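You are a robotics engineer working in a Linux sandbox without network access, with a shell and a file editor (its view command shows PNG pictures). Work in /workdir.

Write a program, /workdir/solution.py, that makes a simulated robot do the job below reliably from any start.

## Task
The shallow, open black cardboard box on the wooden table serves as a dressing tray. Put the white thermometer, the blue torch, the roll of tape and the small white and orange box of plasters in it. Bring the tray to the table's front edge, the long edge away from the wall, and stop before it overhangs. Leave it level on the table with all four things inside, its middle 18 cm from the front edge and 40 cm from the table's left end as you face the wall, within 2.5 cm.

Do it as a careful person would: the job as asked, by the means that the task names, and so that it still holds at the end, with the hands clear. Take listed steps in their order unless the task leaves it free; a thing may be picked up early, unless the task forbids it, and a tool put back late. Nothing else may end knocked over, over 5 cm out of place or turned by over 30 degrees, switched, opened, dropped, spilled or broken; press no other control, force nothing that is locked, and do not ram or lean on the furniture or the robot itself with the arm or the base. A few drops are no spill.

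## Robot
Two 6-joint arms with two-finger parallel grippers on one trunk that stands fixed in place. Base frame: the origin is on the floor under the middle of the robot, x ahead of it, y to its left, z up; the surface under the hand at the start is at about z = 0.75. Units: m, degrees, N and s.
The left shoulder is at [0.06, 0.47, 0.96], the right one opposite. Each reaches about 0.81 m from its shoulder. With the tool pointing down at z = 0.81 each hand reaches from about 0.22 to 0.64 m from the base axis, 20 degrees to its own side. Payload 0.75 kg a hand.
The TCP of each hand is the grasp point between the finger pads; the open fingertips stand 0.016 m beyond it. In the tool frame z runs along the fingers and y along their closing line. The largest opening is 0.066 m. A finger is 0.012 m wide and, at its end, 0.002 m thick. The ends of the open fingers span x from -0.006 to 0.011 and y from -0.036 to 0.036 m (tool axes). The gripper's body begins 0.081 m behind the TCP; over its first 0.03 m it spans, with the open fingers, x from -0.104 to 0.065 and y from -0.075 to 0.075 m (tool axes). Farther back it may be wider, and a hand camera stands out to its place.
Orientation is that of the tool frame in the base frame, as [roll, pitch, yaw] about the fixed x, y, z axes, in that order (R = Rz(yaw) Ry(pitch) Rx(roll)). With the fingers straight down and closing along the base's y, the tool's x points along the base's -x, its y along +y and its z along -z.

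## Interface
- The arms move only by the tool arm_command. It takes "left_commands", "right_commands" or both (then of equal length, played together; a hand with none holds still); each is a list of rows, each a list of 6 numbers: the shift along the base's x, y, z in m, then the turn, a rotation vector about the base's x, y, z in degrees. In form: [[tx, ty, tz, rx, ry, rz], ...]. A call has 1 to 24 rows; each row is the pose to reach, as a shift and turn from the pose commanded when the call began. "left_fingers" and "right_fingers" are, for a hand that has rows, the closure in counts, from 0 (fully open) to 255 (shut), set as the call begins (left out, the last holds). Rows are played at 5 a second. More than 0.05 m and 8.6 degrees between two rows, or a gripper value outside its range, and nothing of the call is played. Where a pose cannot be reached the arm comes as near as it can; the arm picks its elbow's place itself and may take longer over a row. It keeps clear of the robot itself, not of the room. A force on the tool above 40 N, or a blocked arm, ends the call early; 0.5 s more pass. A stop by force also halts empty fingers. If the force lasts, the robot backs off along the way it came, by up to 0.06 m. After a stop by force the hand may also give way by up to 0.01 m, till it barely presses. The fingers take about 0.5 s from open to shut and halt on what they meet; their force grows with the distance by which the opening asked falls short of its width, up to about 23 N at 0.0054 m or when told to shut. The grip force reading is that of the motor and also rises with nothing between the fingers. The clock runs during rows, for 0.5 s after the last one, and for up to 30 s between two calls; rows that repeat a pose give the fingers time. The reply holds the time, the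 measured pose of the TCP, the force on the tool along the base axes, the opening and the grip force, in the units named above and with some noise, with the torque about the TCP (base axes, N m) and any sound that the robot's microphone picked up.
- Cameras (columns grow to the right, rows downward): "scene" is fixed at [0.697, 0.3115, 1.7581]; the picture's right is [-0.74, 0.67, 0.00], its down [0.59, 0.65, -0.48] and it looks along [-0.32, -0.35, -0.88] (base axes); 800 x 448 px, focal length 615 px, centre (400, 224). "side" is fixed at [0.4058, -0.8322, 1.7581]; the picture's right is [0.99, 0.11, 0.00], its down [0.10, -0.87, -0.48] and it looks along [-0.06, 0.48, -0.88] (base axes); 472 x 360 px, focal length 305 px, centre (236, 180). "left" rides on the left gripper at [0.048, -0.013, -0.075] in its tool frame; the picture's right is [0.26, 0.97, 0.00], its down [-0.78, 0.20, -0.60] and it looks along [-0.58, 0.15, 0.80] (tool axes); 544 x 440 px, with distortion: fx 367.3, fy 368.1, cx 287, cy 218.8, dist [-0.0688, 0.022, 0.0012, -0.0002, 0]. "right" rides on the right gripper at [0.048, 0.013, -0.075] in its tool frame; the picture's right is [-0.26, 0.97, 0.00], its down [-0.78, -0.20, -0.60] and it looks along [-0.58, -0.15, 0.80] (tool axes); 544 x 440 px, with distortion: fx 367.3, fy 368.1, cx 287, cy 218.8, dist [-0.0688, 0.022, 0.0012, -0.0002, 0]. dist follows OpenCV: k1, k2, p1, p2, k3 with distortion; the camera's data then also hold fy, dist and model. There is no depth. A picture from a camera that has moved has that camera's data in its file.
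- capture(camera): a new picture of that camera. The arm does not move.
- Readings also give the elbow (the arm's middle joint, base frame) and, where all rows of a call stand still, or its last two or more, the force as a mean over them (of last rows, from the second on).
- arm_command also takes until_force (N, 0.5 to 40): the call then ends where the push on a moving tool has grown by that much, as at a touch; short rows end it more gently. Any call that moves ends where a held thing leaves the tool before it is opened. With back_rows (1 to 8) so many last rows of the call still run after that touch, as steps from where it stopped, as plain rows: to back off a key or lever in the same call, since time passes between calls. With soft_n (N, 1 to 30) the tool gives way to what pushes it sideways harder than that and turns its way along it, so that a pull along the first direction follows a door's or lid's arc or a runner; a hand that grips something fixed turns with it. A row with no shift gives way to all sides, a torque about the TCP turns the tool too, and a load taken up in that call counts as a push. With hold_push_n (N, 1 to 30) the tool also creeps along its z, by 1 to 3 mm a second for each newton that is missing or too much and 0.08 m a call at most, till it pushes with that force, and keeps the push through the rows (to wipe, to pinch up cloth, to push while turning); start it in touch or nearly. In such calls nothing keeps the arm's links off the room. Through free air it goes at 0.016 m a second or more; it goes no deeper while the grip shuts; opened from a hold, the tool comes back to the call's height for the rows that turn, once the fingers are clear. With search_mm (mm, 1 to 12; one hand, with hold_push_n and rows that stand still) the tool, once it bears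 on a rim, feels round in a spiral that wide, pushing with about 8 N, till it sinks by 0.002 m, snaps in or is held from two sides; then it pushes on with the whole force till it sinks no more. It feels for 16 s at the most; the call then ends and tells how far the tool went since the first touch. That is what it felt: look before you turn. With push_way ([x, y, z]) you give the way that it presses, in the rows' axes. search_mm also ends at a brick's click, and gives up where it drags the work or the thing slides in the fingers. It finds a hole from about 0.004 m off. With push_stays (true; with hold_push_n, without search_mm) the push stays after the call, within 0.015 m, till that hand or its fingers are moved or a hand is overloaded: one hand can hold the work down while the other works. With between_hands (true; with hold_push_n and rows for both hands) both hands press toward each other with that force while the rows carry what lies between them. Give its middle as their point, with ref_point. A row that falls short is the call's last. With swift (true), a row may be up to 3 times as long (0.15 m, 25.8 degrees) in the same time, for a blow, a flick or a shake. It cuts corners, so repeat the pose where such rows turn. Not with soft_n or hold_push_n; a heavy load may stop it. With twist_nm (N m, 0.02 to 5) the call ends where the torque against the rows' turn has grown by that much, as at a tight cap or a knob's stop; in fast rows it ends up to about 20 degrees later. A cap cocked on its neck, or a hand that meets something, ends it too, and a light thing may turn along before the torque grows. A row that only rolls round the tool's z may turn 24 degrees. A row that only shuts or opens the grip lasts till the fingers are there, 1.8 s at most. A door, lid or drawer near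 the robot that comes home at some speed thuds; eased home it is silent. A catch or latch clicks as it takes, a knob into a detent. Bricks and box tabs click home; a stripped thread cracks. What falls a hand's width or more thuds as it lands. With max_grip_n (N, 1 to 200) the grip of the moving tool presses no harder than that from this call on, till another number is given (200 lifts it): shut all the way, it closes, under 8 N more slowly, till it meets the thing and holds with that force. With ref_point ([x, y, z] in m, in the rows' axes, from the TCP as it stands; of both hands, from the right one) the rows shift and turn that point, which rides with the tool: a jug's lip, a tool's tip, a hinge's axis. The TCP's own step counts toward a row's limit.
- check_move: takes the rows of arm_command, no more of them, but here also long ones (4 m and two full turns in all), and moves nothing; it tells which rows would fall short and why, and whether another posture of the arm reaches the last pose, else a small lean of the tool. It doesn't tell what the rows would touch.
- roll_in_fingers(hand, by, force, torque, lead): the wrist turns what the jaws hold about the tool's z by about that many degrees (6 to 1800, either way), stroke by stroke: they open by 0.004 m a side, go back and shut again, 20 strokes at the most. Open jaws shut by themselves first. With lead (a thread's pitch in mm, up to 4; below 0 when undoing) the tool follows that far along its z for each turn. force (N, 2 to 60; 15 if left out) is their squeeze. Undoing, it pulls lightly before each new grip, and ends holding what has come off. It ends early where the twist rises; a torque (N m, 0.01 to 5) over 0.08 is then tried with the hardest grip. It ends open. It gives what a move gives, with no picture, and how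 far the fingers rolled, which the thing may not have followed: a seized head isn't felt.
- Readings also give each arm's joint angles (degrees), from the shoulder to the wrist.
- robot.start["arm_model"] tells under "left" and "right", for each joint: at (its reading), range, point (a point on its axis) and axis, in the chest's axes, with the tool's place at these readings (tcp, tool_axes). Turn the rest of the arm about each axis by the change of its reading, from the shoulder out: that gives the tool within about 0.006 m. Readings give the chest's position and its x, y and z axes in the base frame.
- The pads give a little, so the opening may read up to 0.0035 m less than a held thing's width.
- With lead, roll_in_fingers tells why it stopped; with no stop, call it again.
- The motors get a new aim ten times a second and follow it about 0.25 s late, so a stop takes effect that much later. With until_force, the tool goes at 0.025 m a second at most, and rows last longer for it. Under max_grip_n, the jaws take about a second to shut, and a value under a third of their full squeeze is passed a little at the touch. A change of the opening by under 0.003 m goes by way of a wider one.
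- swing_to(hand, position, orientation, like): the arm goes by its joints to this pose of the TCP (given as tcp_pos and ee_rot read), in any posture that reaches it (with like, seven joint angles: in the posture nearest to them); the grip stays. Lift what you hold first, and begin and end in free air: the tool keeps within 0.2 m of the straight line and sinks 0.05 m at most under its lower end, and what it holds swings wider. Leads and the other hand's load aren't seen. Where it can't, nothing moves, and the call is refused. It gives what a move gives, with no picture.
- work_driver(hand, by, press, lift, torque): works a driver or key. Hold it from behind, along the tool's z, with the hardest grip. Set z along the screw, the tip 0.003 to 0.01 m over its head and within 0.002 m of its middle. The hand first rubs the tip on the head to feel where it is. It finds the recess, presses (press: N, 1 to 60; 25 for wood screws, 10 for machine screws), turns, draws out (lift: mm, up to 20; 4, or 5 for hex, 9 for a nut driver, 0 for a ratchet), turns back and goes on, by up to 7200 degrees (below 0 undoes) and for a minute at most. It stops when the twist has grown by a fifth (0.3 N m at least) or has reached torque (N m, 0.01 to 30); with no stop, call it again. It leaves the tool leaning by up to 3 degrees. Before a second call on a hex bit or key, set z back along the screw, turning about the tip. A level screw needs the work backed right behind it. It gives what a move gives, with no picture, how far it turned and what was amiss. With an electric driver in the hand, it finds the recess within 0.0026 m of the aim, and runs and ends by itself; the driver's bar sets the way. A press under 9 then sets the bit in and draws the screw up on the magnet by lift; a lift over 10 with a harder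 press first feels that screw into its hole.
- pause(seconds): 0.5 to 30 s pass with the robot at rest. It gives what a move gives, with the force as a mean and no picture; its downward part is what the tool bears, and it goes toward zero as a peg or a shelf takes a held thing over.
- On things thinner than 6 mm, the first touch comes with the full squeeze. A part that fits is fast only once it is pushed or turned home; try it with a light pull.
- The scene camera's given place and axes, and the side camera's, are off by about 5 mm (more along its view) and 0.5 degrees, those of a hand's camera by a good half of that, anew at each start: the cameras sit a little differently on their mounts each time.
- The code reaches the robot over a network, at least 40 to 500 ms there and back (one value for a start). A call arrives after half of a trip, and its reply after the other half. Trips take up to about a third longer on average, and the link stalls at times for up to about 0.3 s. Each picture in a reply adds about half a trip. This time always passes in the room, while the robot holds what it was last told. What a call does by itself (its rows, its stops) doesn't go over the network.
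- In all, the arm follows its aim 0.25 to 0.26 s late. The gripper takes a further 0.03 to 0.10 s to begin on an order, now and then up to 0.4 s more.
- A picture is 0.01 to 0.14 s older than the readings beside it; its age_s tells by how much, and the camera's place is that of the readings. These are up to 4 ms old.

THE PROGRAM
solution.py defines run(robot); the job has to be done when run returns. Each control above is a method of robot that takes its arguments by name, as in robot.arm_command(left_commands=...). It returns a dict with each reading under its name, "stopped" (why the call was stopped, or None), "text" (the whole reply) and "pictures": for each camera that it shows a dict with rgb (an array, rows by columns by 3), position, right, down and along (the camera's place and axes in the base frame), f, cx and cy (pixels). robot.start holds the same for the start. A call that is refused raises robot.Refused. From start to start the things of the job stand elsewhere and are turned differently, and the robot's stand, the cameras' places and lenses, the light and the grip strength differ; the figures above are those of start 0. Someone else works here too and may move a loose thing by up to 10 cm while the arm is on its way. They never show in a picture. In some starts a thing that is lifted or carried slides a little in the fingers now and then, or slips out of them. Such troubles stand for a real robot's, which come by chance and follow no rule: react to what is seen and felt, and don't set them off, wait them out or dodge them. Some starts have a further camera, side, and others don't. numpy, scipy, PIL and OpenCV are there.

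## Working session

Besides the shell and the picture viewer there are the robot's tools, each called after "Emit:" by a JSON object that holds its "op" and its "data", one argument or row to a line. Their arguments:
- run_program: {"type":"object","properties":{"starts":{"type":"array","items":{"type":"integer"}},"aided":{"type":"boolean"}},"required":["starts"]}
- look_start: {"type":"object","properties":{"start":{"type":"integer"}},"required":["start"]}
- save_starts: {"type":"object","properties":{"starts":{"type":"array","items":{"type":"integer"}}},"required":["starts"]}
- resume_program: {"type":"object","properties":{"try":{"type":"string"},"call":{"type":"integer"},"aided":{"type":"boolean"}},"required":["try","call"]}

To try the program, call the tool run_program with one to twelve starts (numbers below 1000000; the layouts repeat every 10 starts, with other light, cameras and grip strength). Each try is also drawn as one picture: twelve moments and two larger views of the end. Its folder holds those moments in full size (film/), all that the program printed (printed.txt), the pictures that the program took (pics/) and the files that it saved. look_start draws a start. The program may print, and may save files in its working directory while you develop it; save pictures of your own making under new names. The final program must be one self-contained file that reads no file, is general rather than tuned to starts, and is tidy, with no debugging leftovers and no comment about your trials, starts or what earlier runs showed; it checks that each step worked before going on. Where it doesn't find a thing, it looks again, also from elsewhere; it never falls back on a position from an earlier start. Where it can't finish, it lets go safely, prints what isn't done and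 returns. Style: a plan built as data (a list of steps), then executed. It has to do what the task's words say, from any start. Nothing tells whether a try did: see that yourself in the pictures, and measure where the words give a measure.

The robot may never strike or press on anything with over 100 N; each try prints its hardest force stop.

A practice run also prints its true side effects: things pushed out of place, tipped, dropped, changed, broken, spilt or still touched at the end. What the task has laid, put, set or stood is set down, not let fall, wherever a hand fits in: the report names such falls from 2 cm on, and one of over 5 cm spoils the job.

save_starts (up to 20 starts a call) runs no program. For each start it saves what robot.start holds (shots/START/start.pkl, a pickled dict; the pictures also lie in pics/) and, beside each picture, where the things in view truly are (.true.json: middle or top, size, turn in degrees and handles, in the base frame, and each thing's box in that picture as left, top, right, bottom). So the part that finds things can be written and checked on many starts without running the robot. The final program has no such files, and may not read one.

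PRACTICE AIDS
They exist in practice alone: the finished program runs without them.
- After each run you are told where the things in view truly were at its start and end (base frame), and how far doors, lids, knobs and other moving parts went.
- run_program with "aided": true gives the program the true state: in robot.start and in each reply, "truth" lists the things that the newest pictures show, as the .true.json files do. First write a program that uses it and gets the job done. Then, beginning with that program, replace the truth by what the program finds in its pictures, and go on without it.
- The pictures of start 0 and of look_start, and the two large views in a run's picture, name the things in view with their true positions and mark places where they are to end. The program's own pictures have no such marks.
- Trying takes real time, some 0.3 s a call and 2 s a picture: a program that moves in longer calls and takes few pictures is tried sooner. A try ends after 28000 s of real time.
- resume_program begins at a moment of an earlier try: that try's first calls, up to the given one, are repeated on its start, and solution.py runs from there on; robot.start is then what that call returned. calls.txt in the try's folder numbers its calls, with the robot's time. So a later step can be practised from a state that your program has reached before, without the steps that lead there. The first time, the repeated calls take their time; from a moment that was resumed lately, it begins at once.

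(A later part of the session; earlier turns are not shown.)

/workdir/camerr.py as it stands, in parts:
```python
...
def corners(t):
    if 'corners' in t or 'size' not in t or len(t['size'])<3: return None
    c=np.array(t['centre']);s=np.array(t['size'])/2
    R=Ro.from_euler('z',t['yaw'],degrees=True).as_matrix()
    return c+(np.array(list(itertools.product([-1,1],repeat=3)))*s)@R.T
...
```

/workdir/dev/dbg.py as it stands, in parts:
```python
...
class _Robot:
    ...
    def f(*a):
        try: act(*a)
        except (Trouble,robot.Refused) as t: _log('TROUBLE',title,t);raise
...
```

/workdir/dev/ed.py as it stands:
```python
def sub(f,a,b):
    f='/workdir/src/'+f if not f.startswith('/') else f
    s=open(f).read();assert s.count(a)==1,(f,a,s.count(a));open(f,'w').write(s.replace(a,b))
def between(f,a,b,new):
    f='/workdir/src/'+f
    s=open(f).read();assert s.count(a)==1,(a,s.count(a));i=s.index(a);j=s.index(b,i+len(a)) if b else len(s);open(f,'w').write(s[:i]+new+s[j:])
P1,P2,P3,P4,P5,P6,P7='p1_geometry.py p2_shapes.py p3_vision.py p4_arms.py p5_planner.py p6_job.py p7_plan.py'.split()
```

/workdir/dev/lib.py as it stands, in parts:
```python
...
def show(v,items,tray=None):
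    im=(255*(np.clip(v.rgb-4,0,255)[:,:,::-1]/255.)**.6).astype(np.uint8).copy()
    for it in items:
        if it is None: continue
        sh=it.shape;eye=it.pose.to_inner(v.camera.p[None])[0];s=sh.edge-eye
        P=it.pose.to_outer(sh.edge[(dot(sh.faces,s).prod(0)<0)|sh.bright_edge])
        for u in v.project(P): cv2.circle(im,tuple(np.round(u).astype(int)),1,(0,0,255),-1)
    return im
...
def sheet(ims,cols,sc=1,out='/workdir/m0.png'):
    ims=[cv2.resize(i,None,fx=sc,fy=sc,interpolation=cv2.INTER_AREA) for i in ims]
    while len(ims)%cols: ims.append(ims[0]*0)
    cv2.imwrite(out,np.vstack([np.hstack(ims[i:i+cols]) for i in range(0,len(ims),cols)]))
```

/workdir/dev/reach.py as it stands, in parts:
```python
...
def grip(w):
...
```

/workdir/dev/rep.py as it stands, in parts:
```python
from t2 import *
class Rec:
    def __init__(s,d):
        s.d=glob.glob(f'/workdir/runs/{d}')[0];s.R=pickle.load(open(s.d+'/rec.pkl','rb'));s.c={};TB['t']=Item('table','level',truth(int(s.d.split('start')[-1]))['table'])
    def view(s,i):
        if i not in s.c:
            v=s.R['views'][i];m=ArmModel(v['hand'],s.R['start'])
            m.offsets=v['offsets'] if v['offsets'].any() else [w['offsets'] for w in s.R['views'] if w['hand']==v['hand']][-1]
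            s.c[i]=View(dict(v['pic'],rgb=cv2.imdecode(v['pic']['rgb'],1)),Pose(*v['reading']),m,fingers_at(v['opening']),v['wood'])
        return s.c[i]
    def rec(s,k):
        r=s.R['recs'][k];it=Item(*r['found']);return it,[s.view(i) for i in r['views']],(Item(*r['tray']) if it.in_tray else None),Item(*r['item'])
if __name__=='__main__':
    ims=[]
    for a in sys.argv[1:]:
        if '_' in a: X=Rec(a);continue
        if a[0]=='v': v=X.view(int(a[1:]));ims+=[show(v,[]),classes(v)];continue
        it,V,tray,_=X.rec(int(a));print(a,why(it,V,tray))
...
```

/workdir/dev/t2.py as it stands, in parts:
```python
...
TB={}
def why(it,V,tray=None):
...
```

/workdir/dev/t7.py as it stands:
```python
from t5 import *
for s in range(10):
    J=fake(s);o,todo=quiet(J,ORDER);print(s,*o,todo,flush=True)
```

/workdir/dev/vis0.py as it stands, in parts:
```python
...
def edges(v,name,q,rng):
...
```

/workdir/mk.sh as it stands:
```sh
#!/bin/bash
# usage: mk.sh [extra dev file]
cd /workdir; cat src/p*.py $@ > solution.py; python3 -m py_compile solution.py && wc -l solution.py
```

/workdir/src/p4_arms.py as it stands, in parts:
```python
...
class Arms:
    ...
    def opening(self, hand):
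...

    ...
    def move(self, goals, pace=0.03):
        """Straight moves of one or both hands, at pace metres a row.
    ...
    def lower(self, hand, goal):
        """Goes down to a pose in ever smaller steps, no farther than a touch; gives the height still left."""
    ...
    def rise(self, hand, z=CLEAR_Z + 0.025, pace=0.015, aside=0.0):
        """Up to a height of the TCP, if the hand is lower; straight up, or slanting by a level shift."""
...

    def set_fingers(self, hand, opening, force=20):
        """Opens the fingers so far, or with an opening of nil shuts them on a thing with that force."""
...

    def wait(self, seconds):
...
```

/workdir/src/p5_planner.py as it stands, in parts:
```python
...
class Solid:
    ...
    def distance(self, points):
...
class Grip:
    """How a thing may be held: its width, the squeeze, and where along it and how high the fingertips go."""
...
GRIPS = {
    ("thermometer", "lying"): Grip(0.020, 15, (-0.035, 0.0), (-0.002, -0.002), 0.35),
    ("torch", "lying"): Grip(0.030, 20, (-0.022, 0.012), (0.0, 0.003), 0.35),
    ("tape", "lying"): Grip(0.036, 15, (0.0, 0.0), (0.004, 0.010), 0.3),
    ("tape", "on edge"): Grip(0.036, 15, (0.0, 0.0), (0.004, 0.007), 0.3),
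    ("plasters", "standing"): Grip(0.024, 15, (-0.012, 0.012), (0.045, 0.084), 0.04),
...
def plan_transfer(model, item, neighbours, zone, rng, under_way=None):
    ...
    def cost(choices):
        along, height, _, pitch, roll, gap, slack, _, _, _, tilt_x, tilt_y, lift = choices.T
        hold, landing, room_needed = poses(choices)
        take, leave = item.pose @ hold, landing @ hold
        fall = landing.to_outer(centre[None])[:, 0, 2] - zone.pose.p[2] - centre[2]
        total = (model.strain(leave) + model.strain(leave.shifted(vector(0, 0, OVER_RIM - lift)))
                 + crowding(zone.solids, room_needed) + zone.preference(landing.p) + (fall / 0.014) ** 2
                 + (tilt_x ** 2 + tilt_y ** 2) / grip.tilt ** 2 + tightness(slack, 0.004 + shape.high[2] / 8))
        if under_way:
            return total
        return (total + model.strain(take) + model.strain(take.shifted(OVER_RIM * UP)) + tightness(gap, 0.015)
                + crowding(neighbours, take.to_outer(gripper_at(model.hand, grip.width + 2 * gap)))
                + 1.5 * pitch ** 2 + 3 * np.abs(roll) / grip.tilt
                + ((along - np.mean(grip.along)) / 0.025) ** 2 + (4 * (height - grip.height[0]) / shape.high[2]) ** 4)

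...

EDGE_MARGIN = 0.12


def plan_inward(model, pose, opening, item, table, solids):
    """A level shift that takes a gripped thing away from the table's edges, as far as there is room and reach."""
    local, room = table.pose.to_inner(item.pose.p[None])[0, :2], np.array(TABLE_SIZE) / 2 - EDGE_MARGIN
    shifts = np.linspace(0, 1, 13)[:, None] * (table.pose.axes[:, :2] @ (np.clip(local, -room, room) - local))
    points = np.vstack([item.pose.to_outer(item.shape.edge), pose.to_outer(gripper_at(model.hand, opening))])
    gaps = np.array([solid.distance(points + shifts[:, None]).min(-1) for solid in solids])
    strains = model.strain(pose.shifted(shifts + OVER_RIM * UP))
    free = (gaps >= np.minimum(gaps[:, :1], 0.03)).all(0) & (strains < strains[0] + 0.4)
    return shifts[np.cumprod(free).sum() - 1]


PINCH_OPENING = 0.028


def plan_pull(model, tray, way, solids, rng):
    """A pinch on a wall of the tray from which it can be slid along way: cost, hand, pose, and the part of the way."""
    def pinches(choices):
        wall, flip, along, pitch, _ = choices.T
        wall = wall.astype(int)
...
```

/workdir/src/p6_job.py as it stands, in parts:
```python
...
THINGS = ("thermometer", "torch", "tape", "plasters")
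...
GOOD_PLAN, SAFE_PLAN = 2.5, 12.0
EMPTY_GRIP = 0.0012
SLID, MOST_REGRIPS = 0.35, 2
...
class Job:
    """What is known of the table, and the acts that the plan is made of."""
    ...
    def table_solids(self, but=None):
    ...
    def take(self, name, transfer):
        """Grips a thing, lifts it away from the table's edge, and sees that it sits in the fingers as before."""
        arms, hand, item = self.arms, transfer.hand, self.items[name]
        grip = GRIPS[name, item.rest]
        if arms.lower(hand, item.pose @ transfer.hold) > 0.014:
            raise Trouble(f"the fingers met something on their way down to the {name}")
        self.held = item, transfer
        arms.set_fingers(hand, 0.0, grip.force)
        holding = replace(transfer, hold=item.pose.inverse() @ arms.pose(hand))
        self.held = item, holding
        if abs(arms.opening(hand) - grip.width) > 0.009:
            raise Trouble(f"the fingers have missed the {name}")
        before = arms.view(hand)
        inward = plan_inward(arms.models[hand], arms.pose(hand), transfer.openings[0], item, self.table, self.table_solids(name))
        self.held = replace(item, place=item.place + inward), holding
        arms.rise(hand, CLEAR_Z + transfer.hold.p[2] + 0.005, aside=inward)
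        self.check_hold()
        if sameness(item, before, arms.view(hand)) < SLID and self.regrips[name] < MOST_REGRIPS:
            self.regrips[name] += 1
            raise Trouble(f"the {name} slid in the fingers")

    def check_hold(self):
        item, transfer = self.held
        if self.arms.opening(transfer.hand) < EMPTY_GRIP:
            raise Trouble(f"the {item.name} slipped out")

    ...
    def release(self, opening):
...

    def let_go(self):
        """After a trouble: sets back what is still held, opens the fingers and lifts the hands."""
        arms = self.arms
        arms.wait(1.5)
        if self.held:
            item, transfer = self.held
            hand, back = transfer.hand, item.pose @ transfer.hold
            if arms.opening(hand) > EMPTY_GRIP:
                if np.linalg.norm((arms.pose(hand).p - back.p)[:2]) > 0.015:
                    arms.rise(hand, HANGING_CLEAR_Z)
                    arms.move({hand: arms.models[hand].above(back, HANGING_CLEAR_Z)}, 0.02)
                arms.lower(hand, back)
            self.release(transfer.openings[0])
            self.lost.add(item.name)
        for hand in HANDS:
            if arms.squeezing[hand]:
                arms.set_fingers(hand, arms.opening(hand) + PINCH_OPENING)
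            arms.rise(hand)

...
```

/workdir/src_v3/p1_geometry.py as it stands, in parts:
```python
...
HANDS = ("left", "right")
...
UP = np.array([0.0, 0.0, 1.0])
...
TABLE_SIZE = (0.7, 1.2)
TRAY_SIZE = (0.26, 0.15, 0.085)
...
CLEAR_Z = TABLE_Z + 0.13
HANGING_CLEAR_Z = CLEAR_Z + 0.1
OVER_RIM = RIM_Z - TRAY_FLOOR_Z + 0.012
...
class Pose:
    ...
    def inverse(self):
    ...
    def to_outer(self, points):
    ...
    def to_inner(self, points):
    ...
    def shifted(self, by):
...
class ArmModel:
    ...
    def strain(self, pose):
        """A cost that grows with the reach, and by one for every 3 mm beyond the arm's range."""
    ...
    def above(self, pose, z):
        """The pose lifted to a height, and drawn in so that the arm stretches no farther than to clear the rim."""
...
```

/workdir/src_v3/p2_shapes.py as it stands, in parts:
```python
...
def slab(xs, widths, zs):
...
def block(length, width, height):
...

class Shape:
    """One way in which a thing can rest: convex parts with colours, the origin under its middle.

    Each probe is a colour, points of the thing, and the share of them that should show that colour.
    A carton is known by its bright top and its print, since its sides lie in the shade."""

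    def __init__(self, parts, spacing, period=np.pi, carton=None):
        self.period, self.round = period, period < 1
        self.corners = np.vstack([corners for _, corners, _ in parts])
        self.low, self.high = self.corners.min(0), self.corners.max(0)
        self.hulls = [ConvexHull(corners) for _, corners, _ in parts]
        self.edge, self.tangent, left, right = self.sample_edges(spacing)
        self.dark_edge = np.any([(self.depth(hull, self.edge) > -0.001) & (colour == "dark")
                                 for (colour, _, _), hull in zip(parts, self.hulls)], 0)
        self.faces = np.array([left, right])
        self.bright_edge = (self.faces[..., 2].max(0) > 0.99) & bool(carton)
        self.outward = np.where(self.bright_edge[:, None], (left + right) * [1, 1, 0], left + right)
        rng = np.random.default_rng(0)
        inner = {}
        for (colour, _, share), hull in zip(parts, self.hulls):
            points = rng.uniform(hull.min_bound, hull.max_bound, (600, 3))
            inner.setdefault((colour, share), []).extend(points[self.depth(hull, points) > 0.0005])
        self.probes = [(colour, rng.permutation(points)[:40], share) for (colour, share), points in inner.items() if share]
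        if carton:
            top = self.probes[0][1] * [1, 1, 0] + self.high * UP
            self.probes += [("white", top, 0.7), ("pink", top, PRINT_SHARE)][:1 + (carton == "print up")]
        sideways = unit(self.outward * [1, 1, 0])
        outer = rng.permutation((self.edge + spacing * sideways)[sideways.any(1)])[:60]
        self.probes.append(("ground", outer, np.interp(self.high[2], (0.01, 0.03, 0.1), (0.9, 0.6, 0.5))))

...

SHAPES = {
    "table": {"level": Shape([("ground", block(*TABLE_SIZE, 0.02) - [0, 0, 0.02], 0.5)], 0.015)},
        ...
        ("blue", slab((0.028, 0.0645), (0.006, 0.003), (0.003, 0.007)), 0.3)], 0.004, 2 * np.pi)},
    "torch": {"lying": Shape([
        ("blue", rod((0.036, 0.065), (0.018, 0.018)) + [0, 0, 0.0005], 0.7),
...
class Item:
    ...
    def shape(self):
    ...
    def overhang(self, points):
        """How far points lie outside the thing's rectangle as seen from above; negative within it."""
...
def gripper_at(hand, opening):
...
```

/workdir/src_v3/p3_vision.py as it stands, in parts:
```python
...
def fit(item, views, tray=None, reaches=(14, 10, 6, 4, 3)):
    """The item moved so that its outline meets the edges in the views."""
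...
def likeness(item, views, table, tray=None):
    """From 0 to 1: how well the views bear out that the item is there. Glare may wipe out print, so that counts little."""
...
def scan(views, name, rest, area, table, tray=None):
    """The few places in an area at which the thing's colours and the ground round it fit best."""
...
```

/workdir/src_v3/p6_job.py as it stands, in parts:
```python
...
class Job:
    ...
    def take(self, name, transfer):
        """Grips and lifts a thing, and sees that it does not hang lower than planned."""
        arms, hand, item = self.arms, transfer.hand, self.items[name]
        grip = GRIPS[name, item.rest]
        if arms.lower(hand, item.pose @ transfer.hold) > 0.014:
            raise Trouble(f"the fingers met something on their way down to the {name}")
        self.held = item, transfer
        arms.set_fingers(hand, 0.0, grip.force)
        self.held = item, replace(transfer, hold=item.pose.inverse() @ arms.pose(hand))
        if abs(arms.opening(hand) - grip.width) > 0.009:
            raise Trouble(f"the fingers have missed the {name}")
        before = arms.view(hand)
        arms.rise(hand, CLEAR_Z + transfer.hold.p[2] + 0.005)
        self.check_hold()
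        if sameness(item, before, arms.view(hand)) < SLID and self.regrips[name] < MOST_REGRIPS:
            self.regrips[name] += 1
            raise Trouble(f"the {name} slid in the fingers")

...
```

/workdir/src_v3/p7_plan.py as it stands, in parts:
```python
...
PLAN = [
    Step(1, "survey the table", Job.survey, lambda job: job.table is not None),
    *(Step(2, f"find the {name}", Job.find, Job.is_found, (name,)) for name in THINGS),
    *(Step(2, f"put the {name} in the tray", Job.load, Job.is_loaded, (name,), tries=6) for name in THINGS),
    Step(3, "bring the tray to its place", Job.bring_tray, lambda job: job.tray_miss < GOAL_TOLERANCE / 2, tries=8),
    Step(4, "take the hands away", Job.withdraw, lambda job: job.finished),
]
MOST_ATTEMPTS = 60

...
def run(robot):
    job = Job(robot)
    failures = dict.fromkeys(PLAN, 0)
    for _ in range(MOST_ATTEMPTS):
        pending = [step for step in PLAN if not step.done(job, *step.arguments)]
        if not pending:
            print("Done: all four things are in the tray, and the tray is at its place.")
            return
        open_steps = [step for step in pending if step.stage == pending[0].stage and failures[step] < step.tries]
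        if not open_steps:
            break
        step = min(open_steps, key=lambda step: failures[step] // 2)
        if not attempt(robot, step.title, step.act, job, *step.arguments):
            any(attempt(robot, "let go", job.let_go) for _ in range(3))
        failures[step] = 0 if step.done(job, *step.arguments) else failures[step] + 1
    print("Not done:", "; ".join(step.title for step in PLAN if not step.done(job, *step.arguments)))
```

```bash
cd /workdir; grep -v ' mv ' runs/020_start18/log.txt | tail -48 | cut -c1-150; echo; grep -v ' mv ' runs/020_start107/log.txt | grep -B12 -A22 'same 0.05' | cut -c1-150; grep ' plan ' runs/020_start122/log.txt runs/019_start112/log.txt runs/020_start124/log.txt
```

```text
 337.9 #267    fingers l 47 -> 47.4 N 0.1
 342.2 #269 > check_landing tape left
 343.6 #270    fingers l 66 -> 65.7 N 0.1
 346.3 #274      search 2 tape/lyin*(523,165,-13) 0.52
 346.3 #274    rec24 [48, 49] tape/lyin*(522,165,-158) -> tape/lyin*(522,163,-155) 0.52 true(524,153,766,73,t0)
 346.3 #274    plan left tray_zone c2.6 al11 h60 pit34/-0 gap15/9 plast/stan*(442,119,73) tilt1 lift8
 346.3 #274 > aim plasters
 359.2 #278    rec25 [50, 51] tray/leve(484,99,90) -> tray/leve(484,100,90) 0.87 true(485,90,792,-90,t0)
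 359.2 #278    rec26 [50] plast/stan(349,-118,87) -> plast/stan(355,-121,87) 0.66 true(350,-124,802,87,t0)
 360.8 #279    fingers l 53 -> 53.8 N 0.1
 364.2 #283    rec27 [52] plast/stan(355,-121,87) -> plast/stan(353,-121,88) 0.70 true(350,-124,802,87,t0)
 364.2 #283 > take plasters
 371.7 #291    lower left -1.7 err [-0.2  1.9 -1.7] 0.8 F [-14.  18.   3.]
 375.7 #292    fingers l 0 -> 24.4 N 15.2
 382.2 #298    same 0.77 plasters 53 54
 382.2 #298    held expected [ 348.7 -114.4  939.3] 88 true(348,-118,941,87,t2)
 382.2 #298 > set_down plasters
 386.8 #301    rec28 [55] tray/leve(484,99,90) -> tray/leve(484,98,90) 0.89 true(485,90,792,-90,t0)
 386.8 #301    held expected [443.8 118.9 952.2] 73 true(448,114,952,72,t2)
 400.0 #315    lower left 1.8 err [-0.3 -0.6  1.8] 0.3 F [ 4. -2.  6.]
 401.3 #316    fingers l 42 -> 41.7 N 0.0
 404.4 #318 > check_landing plasters left
 405.8 #319    fingers l 66 -> 65.9 N 0.0
 408.9 #323      search 2 plast/stan*(433,120,82) 0.42
 408.9 #323    rec29 [56, 57] plast/stan*(442,118,72) -> plast/stan*(441,118,70) 0.27 true(441,117,812,72,t11)
 408.9 #323 > measure_tray
 419.6 #332    rec30 [58, 59, 60, 61] tray/leve(484,99,90) -> tray/leve(484,100,90) 0.91 true(485,90,792,-90,t0)
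 419.6 #332    tray miss 179 goal [329.4  10.6 750. ]
 419.6 #332    pull c-0.1 left [410.6  46.  823.6] [-154.7  -89.     0. ]
 419.6 #332    pull c0.2 right [410.6  28.9 823.9] [-154.7  -89.     0. ]
 426.2 #334    fingers l 28 -> 28.3 N 0.0
 435.4 #340    rec31 [62] tray/leve(484,100,90) -> tray/leve(485,98,90) 0.76 true(485,90,792,-90,t0)
 442.6 #348    lower left -3.4 err [-1.6  1.  -3.4] 0.6 F [-16.  18.   2.]
 445.5 #349    fingers l 0 -> 2.5 N 19.7
 460.9 #360    fingers l 28 -> 28.5 N 0.0
 464.4 #362 > measure_tray
 466.9 #364    fingers l 66 -> 65.9 N 0.0
 479.5 #374    rec32 [63, 64, 65, 66] tray/leve(329,11,90) -> tray/leve(329,9,90) 0.88 true(330,2,792,-91,t0)
 479.5 #374    tray miss 2 goal [329.4  10.6 750. ]
 479.5 #374 > withdraw
 483.1 #378    rec33 [67, 68] tray/leve(329,9,90) -> tray/leve(329,8,90) 0.96 true(330,2,792,-91,t0)
 483.1 #378      search 2 therm/lyin*(302,51,-58) 0.22
 483.1 #378    rec34 [67, 68] therm/lyin*(323,73,131) -> therm/lyin*(302,51,-58) 0.22 true(324,67,759,131,t0)
 483.1 #378      search 2 therm/lyin(502,-174,-69) 0.01
 483.1 #378    rec35 [67, 68] torch/lyin*(326,-35,-89) -> torch/lyin*(323,-38,-90) 0.71 true(324,-42,771,-91,t3)
 483.1 #378    rec36 [67, 68] tape/lyin*(369,73,-156) -> tape/lyin*(370,72,-158) 0.71 true(371,65,766,71,t0)
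 483.1 #378      search 2 plast/on e*(285,8,75) 0.38
 483.1 #378    rec37 [67, 68] plast/stan*(287,29,69) -> plast/stan*(282,35,58) 0.31 true(287,31,812,72,t11)

 230.8 #146    rec15 [31, 32, 33, 34] tray/leve(518,97,90) -> tray/leve(516,97,90) 0.90 true(515,91,792,-90,t0)
 230.8 #146      search 4 torch/lyin(322,246,12) 0.78
 230.8 #146      search 4 torch/lyin*(490,91,88) 0.07
 230.8 #146    plan left tray_zone c2.3 al-7 h3 pit15/0 gap12/10 torch/lyin*(518,37,150) tilt13 lift1
 230.8 #146 > aim torch
 242.0 #151    rec16 [35, 36] tray/leve(518,97,90) -> tray/leve(516,97,90) 0.87 true(515,91,792,-90,t0)
 242.0 #151    rec17 [35] torch/lyin(322,246,12) -> torch/lyin(322,245,12) 0.80 true(321,239,767,12,t88)
 243.9 #152    fingers l 54 -> 53.7 N 0.1
 248.5 #156    rec18 [37] torch/lyin(322,245,12) -> torch/lyin(321,245,12) 0.82 true(321,239,767,12,t88)
 248.5 #156 > take torch
 257.6 #165    lower left -0.9 err [-0.6  0.9 -0.9] 0.3 F [-2.  3.  4.]
 260.4 #166    fingers l 0 -> 33.0 N 18.1
 267.5 #172    same 0.05 torch 38 39
 267.5 #172    held expected [322.6 238.  905.9] 12 true(322,234,892,-4,t78)
 267.5 #172 TROUBLE put the torch in the tray the torch slid in the fingers
 267.5 #172 > let_go
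 280.1 #182    lower left 61.4 err [ 0.6 -1.8 61. ] 1.0 F [-4.  3.  7.]
 281.6 #183    fingers l 54 -> 53.8 N 0.2
 285.0 #185 > find torch
 286.5 #186    fingers l 66 -> 66.1 N 0.1
 299.7 #195    rec19 [40, 41, 42, 43] tray/leve(518,97,90) -> tray/leve(516,97,90) 0.93 true(515,91,792,-90,t0)
 299.7 #195      search 4 torch/lyin(258,220,5) 0.61
 299.7 #195      search 4 torch/lyin*(515,122,-84) 0.05
 299.7 #195    plan left tray_zone c2.2 al-7 h3 pit4/3 gap14/5 torch/lyin*(546,151,-89) tilt11 lift7
 299.7 #195 > aim torch
 309.9 #200    rec20 [44, 45] tray/leve(518,97,90) -> tray/leve(517,97,90) 0.90 true(515,91,792,-90,t0)
 309.9 #200    rec21 [44] torch/lyin(258,220,5) -> torch/lyin(255,221,6) 0.87 true(252,214,767,6,t88)
 312.1 #201    fingers l 57 -> 57.0 N 0.1
 317.4 #206    rec22 [46] torch/lyin(255,221,6) -> torch/lyin(255,221,5) 0.86 true(252,214,767,6,t88)
 317.4 #206 > take torch
 325.6 #214    lower left -0.8 err [ 0.3  1.9 -0.8] 0.3 F [-2.  3.  9.]
 328.5 #215    fingers l 0 -> 32.4 N 18.2
 335.5 #221    same 0.87 torch 47 48
 335.5 #221    held expected [316.1 221.8 906.2] 6 true(313,218,904,6,t87)
 335.5 #221 > set_down torch
runs/020_start122/log.txt:  22.3 #20    plan right tray_zone c2.6 al-20 h-2 pit13/-4 gap14/4 therm/lyin*(566,-95,90) tilt5 lift10
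runs/020_start122/log.txt:  99.8 #67    plan left tray_zone c7.5 al-4 h3 pit33/4 gap11/7 torch/lyin*(590,-11,123) tilt9 lift17
runs/020_start122/log.txt: 172.6 #117    plan right tray_zone c4.2 al0 h7 pit-6/-6 gap11/5 tape/lyin*(535,-88,11) tilt7 lift11
runs/020_start122/log.txt: 244.6 #167    plan right tray_zone c2.2 al-8 h63 pit34/-0 gap15/11 plast/stan*(609,-120,71) tilt1 lift6
runs/019_start112/log.txt:  21.1 #20    plan right tray_zone c3.0 al-14 h-2 pit12/-3 gap13/8 therm/lyin*(569,-95,89) tilt7 lift9
runs/019_start112/log.txt:  92.2 #67    plan left relay_zone c0.6 al-7 h3 pit28/0 gap14/13 torch/lyin(378,-58,-106) tilt5 lift0
runs/019_start112/log.txt: 156.6 #120    plan right tray_zone c6.1 al-3 h3 pit34/9 gap13/9 torch/lyin*(580,17,-133) tilt14 lift0
runs/019_start112/log.txt: 226.7 #174    plan right tray_zone c2.9 al0 h7 pit22/0 gap9/5 tape/lyin*(616,-87,-42) tilt15 lift1
runs/019_start112/log.txt: 292.4 #226    plan right tray_zone c1.7 al-2 h66 pit24/0 gap13/11 plast/stan*(540,-123,89) tilt0 lift7
runs/020_start124/log.txt:  28.5 #20    plan right tray_zone c2.2 al-17 h-2 pit21/0 gap13/12 therm/lyin*(528,-52,-124) tilt4 lift11
runs/020_start124/log.txt: 124.0 #69    plan left tray_zone c1.8 al-0 h3 pit-14/1 gap13/13 torch/lyin*(522,56,1) tilt3 lift1
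runs/020_start124/log.txt: 186.8 #106    plan left tray_zone c1.9 al-6 h2 pit-13/1 gap10/6 torch/lyin*(514,54,-89) tilt2 lift4
runs/020_start124/log.txt: 250.1 #142    plan right relay_zone c0.4 al0 h5 pit21/-0 gap15/7 tape/lyin(318,88,-40) tilt3 lift0
runs/020_start124/log.txt: 334.4 #191    plan left tray_zone c1.1 al0 h6 pit15/0 gap13/7 tape/lyin*(509,54,-105) tilt4 lift6
runs/020_start124/log.txt: 415.5 #240    plan left tray_zone c1.1 al0 h55 pit-26/0 gap15/14 plast/stan*(543,66,-69) tilt0 lift2
runs/020_start124/log.txt: 513.2 #295    plan left relay_zone c0.1 al-5 h1 pit-7/-0 gap14/14 torch/lyin(319,-19,-40) tilt0 lift0
runs/020_start124/log.txt: 601.3 #347    plan right tray_zone c9.8 al-11 h2 pit23/2 gap11/9 torch/lyin*(502,-27,-126) tilt11 lift17
runs/020_start124/log.txt: 675.4 #384    plan right tray_zone c10.6 al-17 h2 pit20/-2 gap14/14 torch/lyin*(501,-23,-127) tilt22 lift7
```

View /workdir/runs/020_start18/film.png

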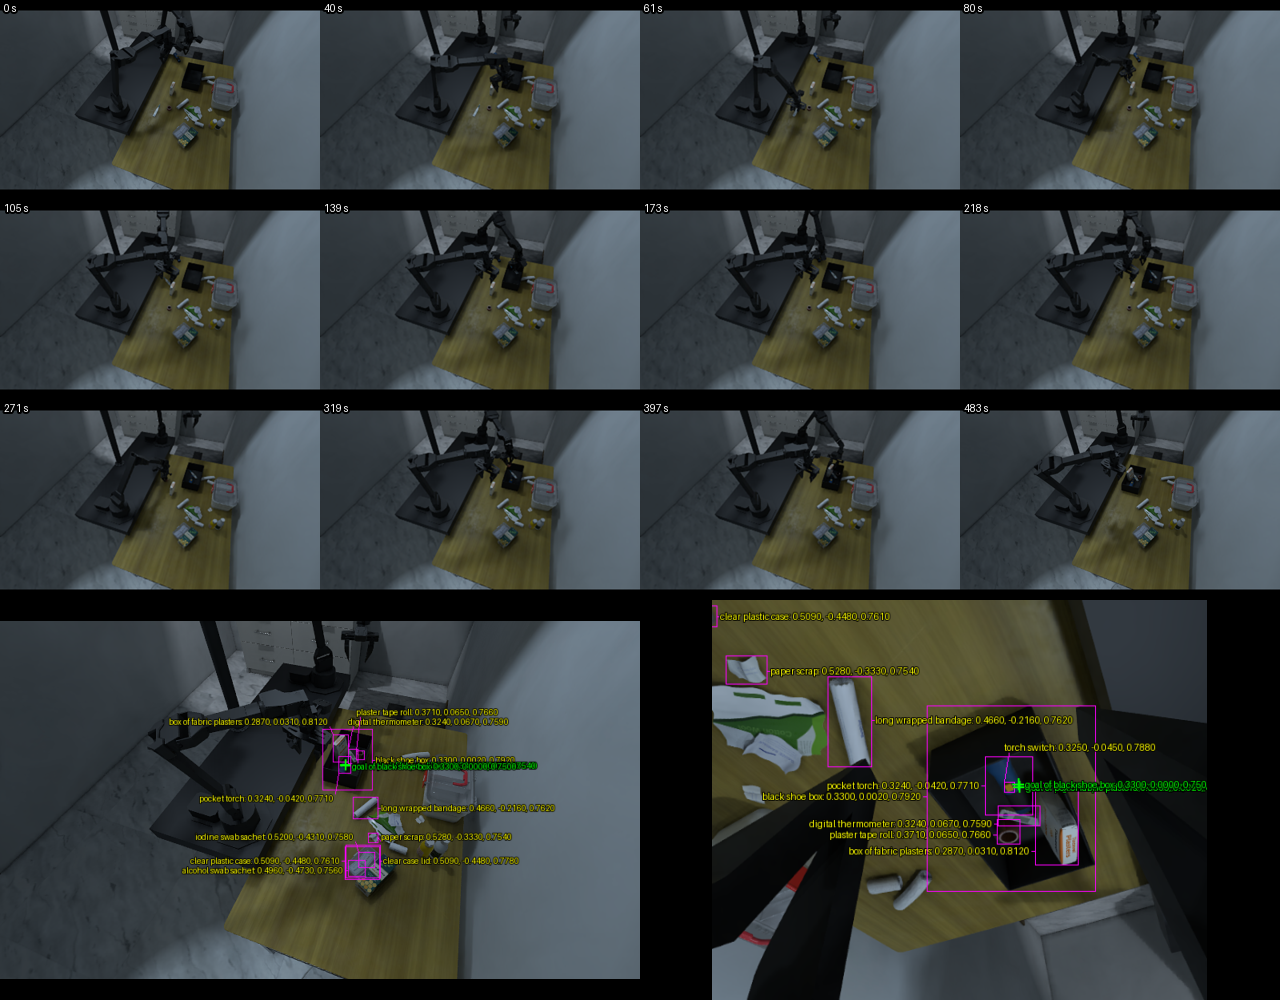

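```bash
cd /workdir; for d in 016_start47 018_start18 020_start107; do echo $d; grep -v ' mv ' runs/$d/log.txt | grep -B16 -m1 'held expected.*t[4-9][0-9])' | grep 'plan\|held\|rec.*torch\|lower' | cut -c1-150; done; grep -h 'same.*torch' -A1 runs/01[6-9]*/log.txt runs/020*/log.txt | grep -o 'same [0-9.-]*\|t[0-9]*)' | paste - - | sort | uniq -c | head -20
cd dev; python3 - <<'EOF'
from rep import *
ims=[]
X=Rec('020_start107')
for i in (38,39): ims.append(show(X.view(i),[]))
X=Rec('018_start18')
L=[l for l in open(X.d+'/log.txt') if 'same' in l and 'torch' in l];print(L)
for i in L[0].split()[-2:]: ims.append(show(X.view(int(i)),[]))
X=Rec('020_start129')
for i in (14,16,32,34): ims.append(show(X.view(i),[]))
sheet(ims,4,.7)
EOF
```

```text
016_start47
 165.9 #116    plan left tray_zone c2.1 al-24 h5 pit-7/-0 gap12/12 torch/lyin*(518,45,1) tilt13 lift0
 178.0 #121    rec11 [22] torch/lyin(297,147,-17) -> torch/lyin(296,148,-17) 0.81 true(296,142,767,-17,t2)
 186.2 #128    rec12 [24] torch/lyin(296,148,-17) -> torch/lyin(296,148,-17) 0.67 true(296,142,767,-17,t2)
 194.1 #136    lower left 0.6 err [0.  1.2 0.6] 0.4 F [-0.  2.  5.]
 205.7 #142    held expected [511.8  51.3 912. ] 0 true(495,35,862,-21,t62)
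018_start18
 131.1 #98    held expected [474.1 159.5 913.3] 137 true(476,152,913,136,t5)
 144.4 #112    lower left 0.8 err [1.  0.7 0.8] 0.3 F [-10.   7.   6.]
 154.2 #120    plan left tray_zone c1.0 al-5 h2 pit4/0 gap12/8 torch/lyin*(483,92,137) tilt5 lift0
 160.1 #124    rec11 [26] torch/lyin(267,349,128) -> torch/lyin(266,349,128) 0.83 true(273,341,767,128,t2)
 166.8 #130    rec12 [28] torch/lyin(266,349,128) -> torch/lyin(268,347,128) 0.85 true(273,341,767,128,t2)
 174.8 #139    lower left 0.7 err [0.8 0.1 0.7] 0.6 F [2. 1. 7.]
 184.6 #146    held expected [269.7 348.5 902.6] 128 true(274,341,883,127,t56)
020_start107
 216.6 #137    rec14 [29] torch/lyin(297,149,-17) -> torch/lyin(297,149,-17) 0.00 true(321,239,767,12,t88)
 230.8 #146    plan left tray_zone c2.3 al-7 h3 pit15/0 gap12/10 torch/lyin*(518,37,150) tilt13 lift1
 242.0 #151    rec17 [35] torch/lyin(322,246,12) -> torch/lyin(322,245,12) 0.80 true(321,239,767,12,t88)
 248.5 #156    rec18 [37] torch/lyin(322,245,12) -> torch/lyin(321,245,12) 0.82 true(321,239,767,12,t88)
 257.6 #165    lower left -0.9 err [-0.6  0.9 -0.9] 0.3 F [-2.  3.  4.]
 267.5 #172    held expected [322.6 238.  905.9] 12 true(322,234,892,-4,t78)
      1 same 0.05	t78)
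      1 same 0.16	t56)
      1 same 0.65	t1)
      1 same 0.76	t3)
      1 same 0.77	t2)
      1 same 0.77	t91)
      1 same 0.83	t2)
      3 same 0.86	t2)
      1 same 0.87	t1)
      2 same 0.87	t2)
      1 same 0.87	t3)
      1 same 0.87	t87)
      1 same 0.88	t1)
      2 same 0.88	t2)
      1 same 0.88	t3)
      2 same 0.90	t2)
      1 same 0.91	t3)
      1 same 0.92	t2)
      1 same 0.93	t2)
      2 same 0.93	t3)
[' 184.6 #146    same 0.16 torch 29 30\n', ' 292.1 #233    same 0.96 torch 52 53\n']
```

View /workdir/m0.png

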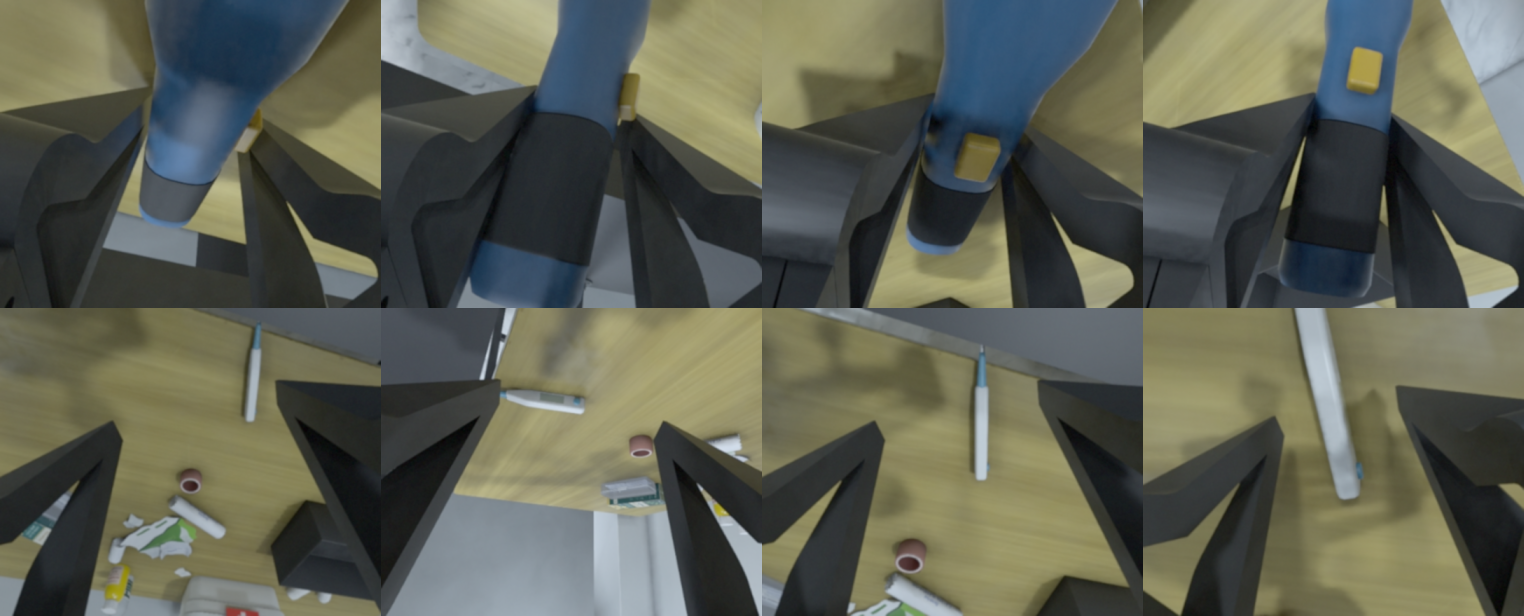

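```bash
cd /workdir; rm -rf src_v3; cp -r src src_v3; cd dev; cat > /tmp/e5.py <<'EOF'
import sys; sys.path.insert(0,'/workdir/dev')
from ed import *
# thermometer on edge
sub(P2,'''class Shape:
''','''def on_edge(parts, half_width):
    """Parts rolled a quarter turn about x."""
    half_height = np.vstack([corners for _, corners, _ in parts])[:, 2].mean()
    return [(colour, corners[:, [0, 2, 1]] + [0, -half_height, half_width], share) for colour, corners, share in parts]


class Shape:
''')
between(P2,'SHAPES = {','    "torch":','''THERMOMETER = [("white", slab((-0.0645, 0.004), (0.018, 0.02), (0.001, 0.009)), 0.8),
               ("white", slab((0.004, 0.028), (0.02, 0.009), (0.001, 0.009)), 0.8),
               ("blue", slab((0.028, 0.0645), (0.006, 0.003), (0.003, 0.007)), 0.3)]
SHAPES = {
    "table": {"level": Shape([("ground", block(*TABLE_SIZE, 0.02) - [0, 0, 0.02], 0.5)], 0.015)},
    "tray": {"level": Shape([("dark", block(*TRAY_SIZE), 0.8)], 0.009)},
    "thermometer": {"lying": Shape(THERMOMETER, 0.004, 2 * np.pi),
                    "on edge": Shape(on_edge(THERMOMETER, 0.01), 0.004, 2 * np.pi)},
''')
sub(P2,'''        self.edge, self.tangent, left''','''        self.balance = np.average([hull.points[:, 0].mean() for hull in self.hulls], weights=[hull.volume for hull in self.hulls])
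        self.edge, self.tangent, left''')
sub(P5,'''    ("torch", "lying"): Grip(0.030, 20, (-0.022, 0.012), (0.0, 0.003), 0.35),
''','''    ("thermometer", "on edge"): Grip(0.010, 15, (-0.028, 0.0), (0.0, 0.003), 0.35),
    ("torch", "lying"): Grip(0.030, 20, (-0.018, 0.012), (0.0, 0.003), 0.35),
''')
sub(P5,'((along - np.mean(grip.along)) / 0.025) ** 2','((along - shape.balance) / 0.015) ** 2')
between(P5,'EDGE_MARGIN = 0.12','PINCH_OPENING = 0.028','''EDGE_MARGIN = 0.12


def way_inward(item, table):
    """The shift that would take a thing well away from the table's edges."""
    local, room = table.pose.to_inner(item.pose.p[None])[0, :2], np.array(TABLE_SIZE) / 2 - EDGE_MARGIN
    return table.pose.axes[:, :2] @ (np.clip(local, -room, room) - local)


def plan_shift(model, item, transfer, way, table, solids):
    """As much of a level shift as a gripped thing has room and reach for, short of the table's edge."""
    pose, shifts = item.pose @ transfer.hold, np.linspace(0, 1, 13)[:, None] * way
    points = np.vstack([item.pose.to_outer(item.shape.edge), pose.to_outer(gripper_at(model.hand, transfer.openings[0]))])
    gaps = np.array([*(solid.distance(points + shifts[:, None]).min(-1) for solid in solids),
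                     -table.overhang(item.pose.p + shifts) - item.shape.high[0] / 2])
    strains = model.strain(pose.shifted(shifts + OVER_RIM * UP))
    free = (gaps >= np.minimum(gaps[:, :1], 0.03)).all(0) & (strains < strains[0] + 0.4)
    return shifts[np.cumprod(free).sum() - 1]


''')
sub(P6,'''        holding = replace(transfer, hold=item.pose.inverse() @ arms.pose(hand))
        self.held = item, holding
        if abs(arms.opening(hand) - grip.width) > 0.009:
''','''        self.held = item, replace(transfer, hold=item.pose.inverse() @ arms.pose(hand))
        if not max(grip.width - GRIP_TOLERANCE, EMPTY_GRIP) < arms.opening(hand) < grip.width + GRIP_TOLERANCE:
''')
sub(P6,'''        inward = plan_inward(arms.models[hand], arms.pose(hand), transfer.openings[0], item, self.table, self.table_solids(name))
        self.held = replace(item, place=item.place + inward), holding
        arms.rise(hand, CLEAR_Z + transfer.hold.p[2] + 0.005, aside=inward)
''','''        arms.rise(hand, CLEAR_Z + transfer.hold.p[2] + 0.005, aside=self.shift_held(way_inward(item, self.table)))
''')
sub(P6,'''    def check_hold(self):
''','''    def shift_held(self, *ways):
        """Moves the place to which the held thing would be set back along the freest way, and gives the shift."""
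        item, transfer = self.held
        model, solids = self.arms.models[transfer.hand], self.table_solids(item.name)
        shift = max((plan_shift(model, item, transfer, way, self.table, solids) for way in ways), key=np.linalg.norm)
        self.held = replace(item, place=item.place + shift), transfer
        return shift

    def check_hold(self):
''')
between(P6,'''    def let_go(self):''','''        for hand in HANDS:
            if arms.squeezing''','''    def set_back(self):
        """Brings the held thing back down to the table; one that hangs by an end is drawn along so that it lies down."""
        arms, (item, transfer) = self.arms, self.held
        hand, back = transfer.hand, item.pose @ transfer.hold
        if np.linalg.norm((arms.pose(hand).p - back.p)[:2]) > 0.015:
            arms.rise(hand, HANGING_CLEAR_Z)
            arms.move({hand: arms.models[hand].above(back, HANGING_CLEAR_Z)}, 0.02)
        left = arms.lower(hand, back)
        if left > 0.03 and item.shape.high[0] > item.shape.high[2]:
            along = left * item.pose.axes[:, 0]
            arms.lower(hand, back.shifted(self.shift_held(-along, along)))

    def let_go(self):
        """After a trouble: sets back what is still held, opens the fingers and lifts the hands."""
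        arms = self.arms
        arms.wait(1.5)
        if self.held:
            item, transfer = self.held
            if arms.opening(transfer.hand) > EMPTY_GRIP:
                self.set_back()
            self.release(transfer.openings[0])
            self.lost.add(item.name)
''')
sub(P6,'EMPTY_GRIP = 0.0012','EMPTY_GRIP, GRIP_TOLERANCE = 0.0012, 0.0115')
sub(P7,'tries=6','tries=9');sub(P7,'failures[step] // 2','failures[step] // 3');sub(P7,'MOST_ATTEMPTS = 60','MOST_ATTEMPTS = 80')
EOF
python3 /tmp/e5.py; python3 - <<'EOF'
from rep import *
for n in THINGS: print(n,[round(s.balance*1e3,1) for s in SHAPES[n].values()])
X=Rec('020_start129')
for idx in ([14,15,16,17],[32],[34],list(range(22,32)),[35,36,37,38]):
    V=[X.view(i) for i in idx]
    for rest in SHAPES['thermometer']:
        c=[fit(g,V) for g in scan(V,'thermometer',rest,[(.19,.4),(-.45,-.2)],TB['t'])];f=max(c,key=lambda f:likeness(f,V,TB['t']));print(idx,f.place*[1e3,1e3,57.3],why(f,V))
EOF
python3 t7.py
```

```text
thermometer [np.float64(-17.3), np.float64(-17.3)]
torch [np.float64(5.1)]
tape [np.float64(-0.0), np.float64(0.0)]
plasters [np.float64(0.0), np.float64(0.0), np.float64(0.0)]
[14, 15, 16, 17] [ 239.9 -325.1  193.1] thermometer lying like 0.31 outline 0.34/40 white 0.69/1.8 blue 1.00/0.6 ground 0.65/1.4
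[14, 15, 16, 17] [ 236.1 -324.6  196.2] thermometer on edge like 0.72 outline 0.81/97 white 0.94/1.9 blue 1.00/0.6 ground 0.54/1.3
[32] [ 243.9 -320.2  199.4] thermometer lying like 0.53 outline 0.53/39 white 0.70/1.0 blue 0.95/0.8 ground 0.96/0.9
[32] [ 239.8 -324.1  196.3] thermometer on edge like 0.85 outline 0.85/61 white 1.00/1.0 blue 1.00/0.8 ground 0.81/0.8
[34] [ 234.7 -331.9   25.1] thermometer lying like 0.26 outline 0.55/24 white 0.79/0.6 blue 0.13/1.0 ground 0.73/0.7
[34] [ 231.2 -328.4   20.5] thermometer on edge like 0.11 outline 0.67/26 white 1.00/0.5 blue 0.06/1.0 ground 0.50/0.6
[22, 23, 24, 25, 26, 27, 28, 29, 30, 31] [ 239.2 -323.8  198.5] thermometer lying like 0.50 outline 0.50/102 white 0.86/3.1 blue 0.88/2.5 ground 0.74/2.6
[22, 23, 24, 25, 26, 27, 28, 29, 30, 31] [ 237.3 -324.6  196.7] thermometer on edge like 0.69 outline 0.88/177 white 1.00/3.2 blue 0.89/2.7 ground 0.45/2.3
[35, 36, 37, 38] [ 240.3 -333.   198.7] thermometer lying like 0.39 outline 0.55/62 white 0.58/1.9 blue 0.42/1.4 ground 0.54/1.6
[35, 36, 37, 38] [ 234.5 -322.   198.7] thermometer on edge like 0.52 outline 0.72/93 white 0.95/1.9 blue 0.92/1.2 ground 0.44/1.4
0 thR:1.1/5/h-2 toL:1.8/6/h1 taR:2.9/13/h7 plL:1.6/4/h63 []
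1 thR:2.0/8/h-2 toL:0.3/1/h0 taL:0.9/1/h7 plL:0.7/5/h64 []
2 thR:2.3/10/h-2 toL>0.5/1/h2 toR:5.2/12/h2 taR:3.2/13/h5 plL:1.2/4/h61 []
3 thR:1.1/7/h-2 toL:1.6/8/h3 taR:1.9/12/h5 plL:1.3/6/h64 []
4 thR:1.6/9/h-2 toL:1.5/4/h0 taR:2.4/11/h7 plR:2.0/13/h60 []
5 thR:2.1/9/h-2 toL:0.4/3/h1 taR>0.0/0/h5 taL:1.7/7/h8 plR:1.3/3/h61 []
6 thR>0.0/2/h-2 thL:0.5/3/h-2 toL:2.4/4/h1 taL:1.2/3/h8 plL:1.4/5/h59 []
7 thR>1.2/2/h-2 thL:1.6/2/h-2 toL:2.4/6/h2 taR>1.6/1/h6 taL:0.6/2/h5 plL:2.1/11/h68 []
8 thR>0.0/2/h-2 thL:0.2/2/h-2 toL:1.0/3/h1 taR>0.0/0/h4 taL:0.9/9/h7 plR:1.0/2/h57 []
9 thR:1.8/7/h-2 toL:1.6/5/h2 taR:1.1/2/h7 plR:5.5/10/h69 []
```

```bash
cd /workdir; cat dev/fault.py | head -40; cat > dev/f2.py <<'EOF'

# test only: grip the torch far off its balance point and lightly, so that it swings
_usual=GRIPS['torch','lying'];_Z={'n':0}
GRIPS['torch','lying']=Grip(0.030,3,(-0.034,-0.034),(0.0,0.003),0.35)
SHAPES['torch']['lying'].balance,_bal=-0.034,SHAPES['torch']['lying'].balance
_ch=Job.check_hold
def _check(job):
    if job.held[0].name=='torch' and not _Z['n']:
        _Z['n']=1;h=job.held[1].hand
        job.arms.set_fingers(h,0.0,1);job.arms.wait(2);job.arms.set_fingers(h,0.0,20)
        GRIPS['torch','lying']=_usual;SHAPES['torch']['lying'].balance=_bal
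    _ch(job)
Job.check_hold=_check
THINGS=('torch',)
PLAN[:]=[s for s in PLAN if s.stage==1 or s.arguments==('torch',)]
EOF
./mk.sh dev/dbg.py dev/f2.py
```

```text
# test-only: opens the fingers on purpose to imitate a slip
_FAULT={}
_move0=Arms.move
def _fault_move(arms,goals,*a,**k):
    r=_move0(arms,goals,*a,**k);job=_S.get('job')
    if job and job.held and not _FAULT.get('done'):
        it,t=job.held
        if 'name' not in _FAULT:
            key=int(round(_R['start']['left_tcp_pos'][0]*1e4))
            _FAULT['name'],_FAULT['where']=FAULTS[key%len(FAULTS)];_log('FAULT plan',_FAULT)
        e=arms.pose(t.hand)@t.hold.inverse();over=job.landed(it,e).in_tray;h=e.p[2]-TABLE_Z
        if it.name==_FAULT['name'] and arms.squeezing[t.hand] and {'lift':h>.1 and not over,'over':over and h>.1,'in':over and h<.075}[_FAULT['where']]:
            _FAULT['done']=True;_log('FAULT drop at %.0f'%(h*1e3))
            arms.set_fingers(t.hand,arms.opening(t.hand)+.008);arms.set_fingers(t.hand,0.0);raise Trouble('test slip')
    return r
Arms.move=_fault_move
1589 solution.py
```

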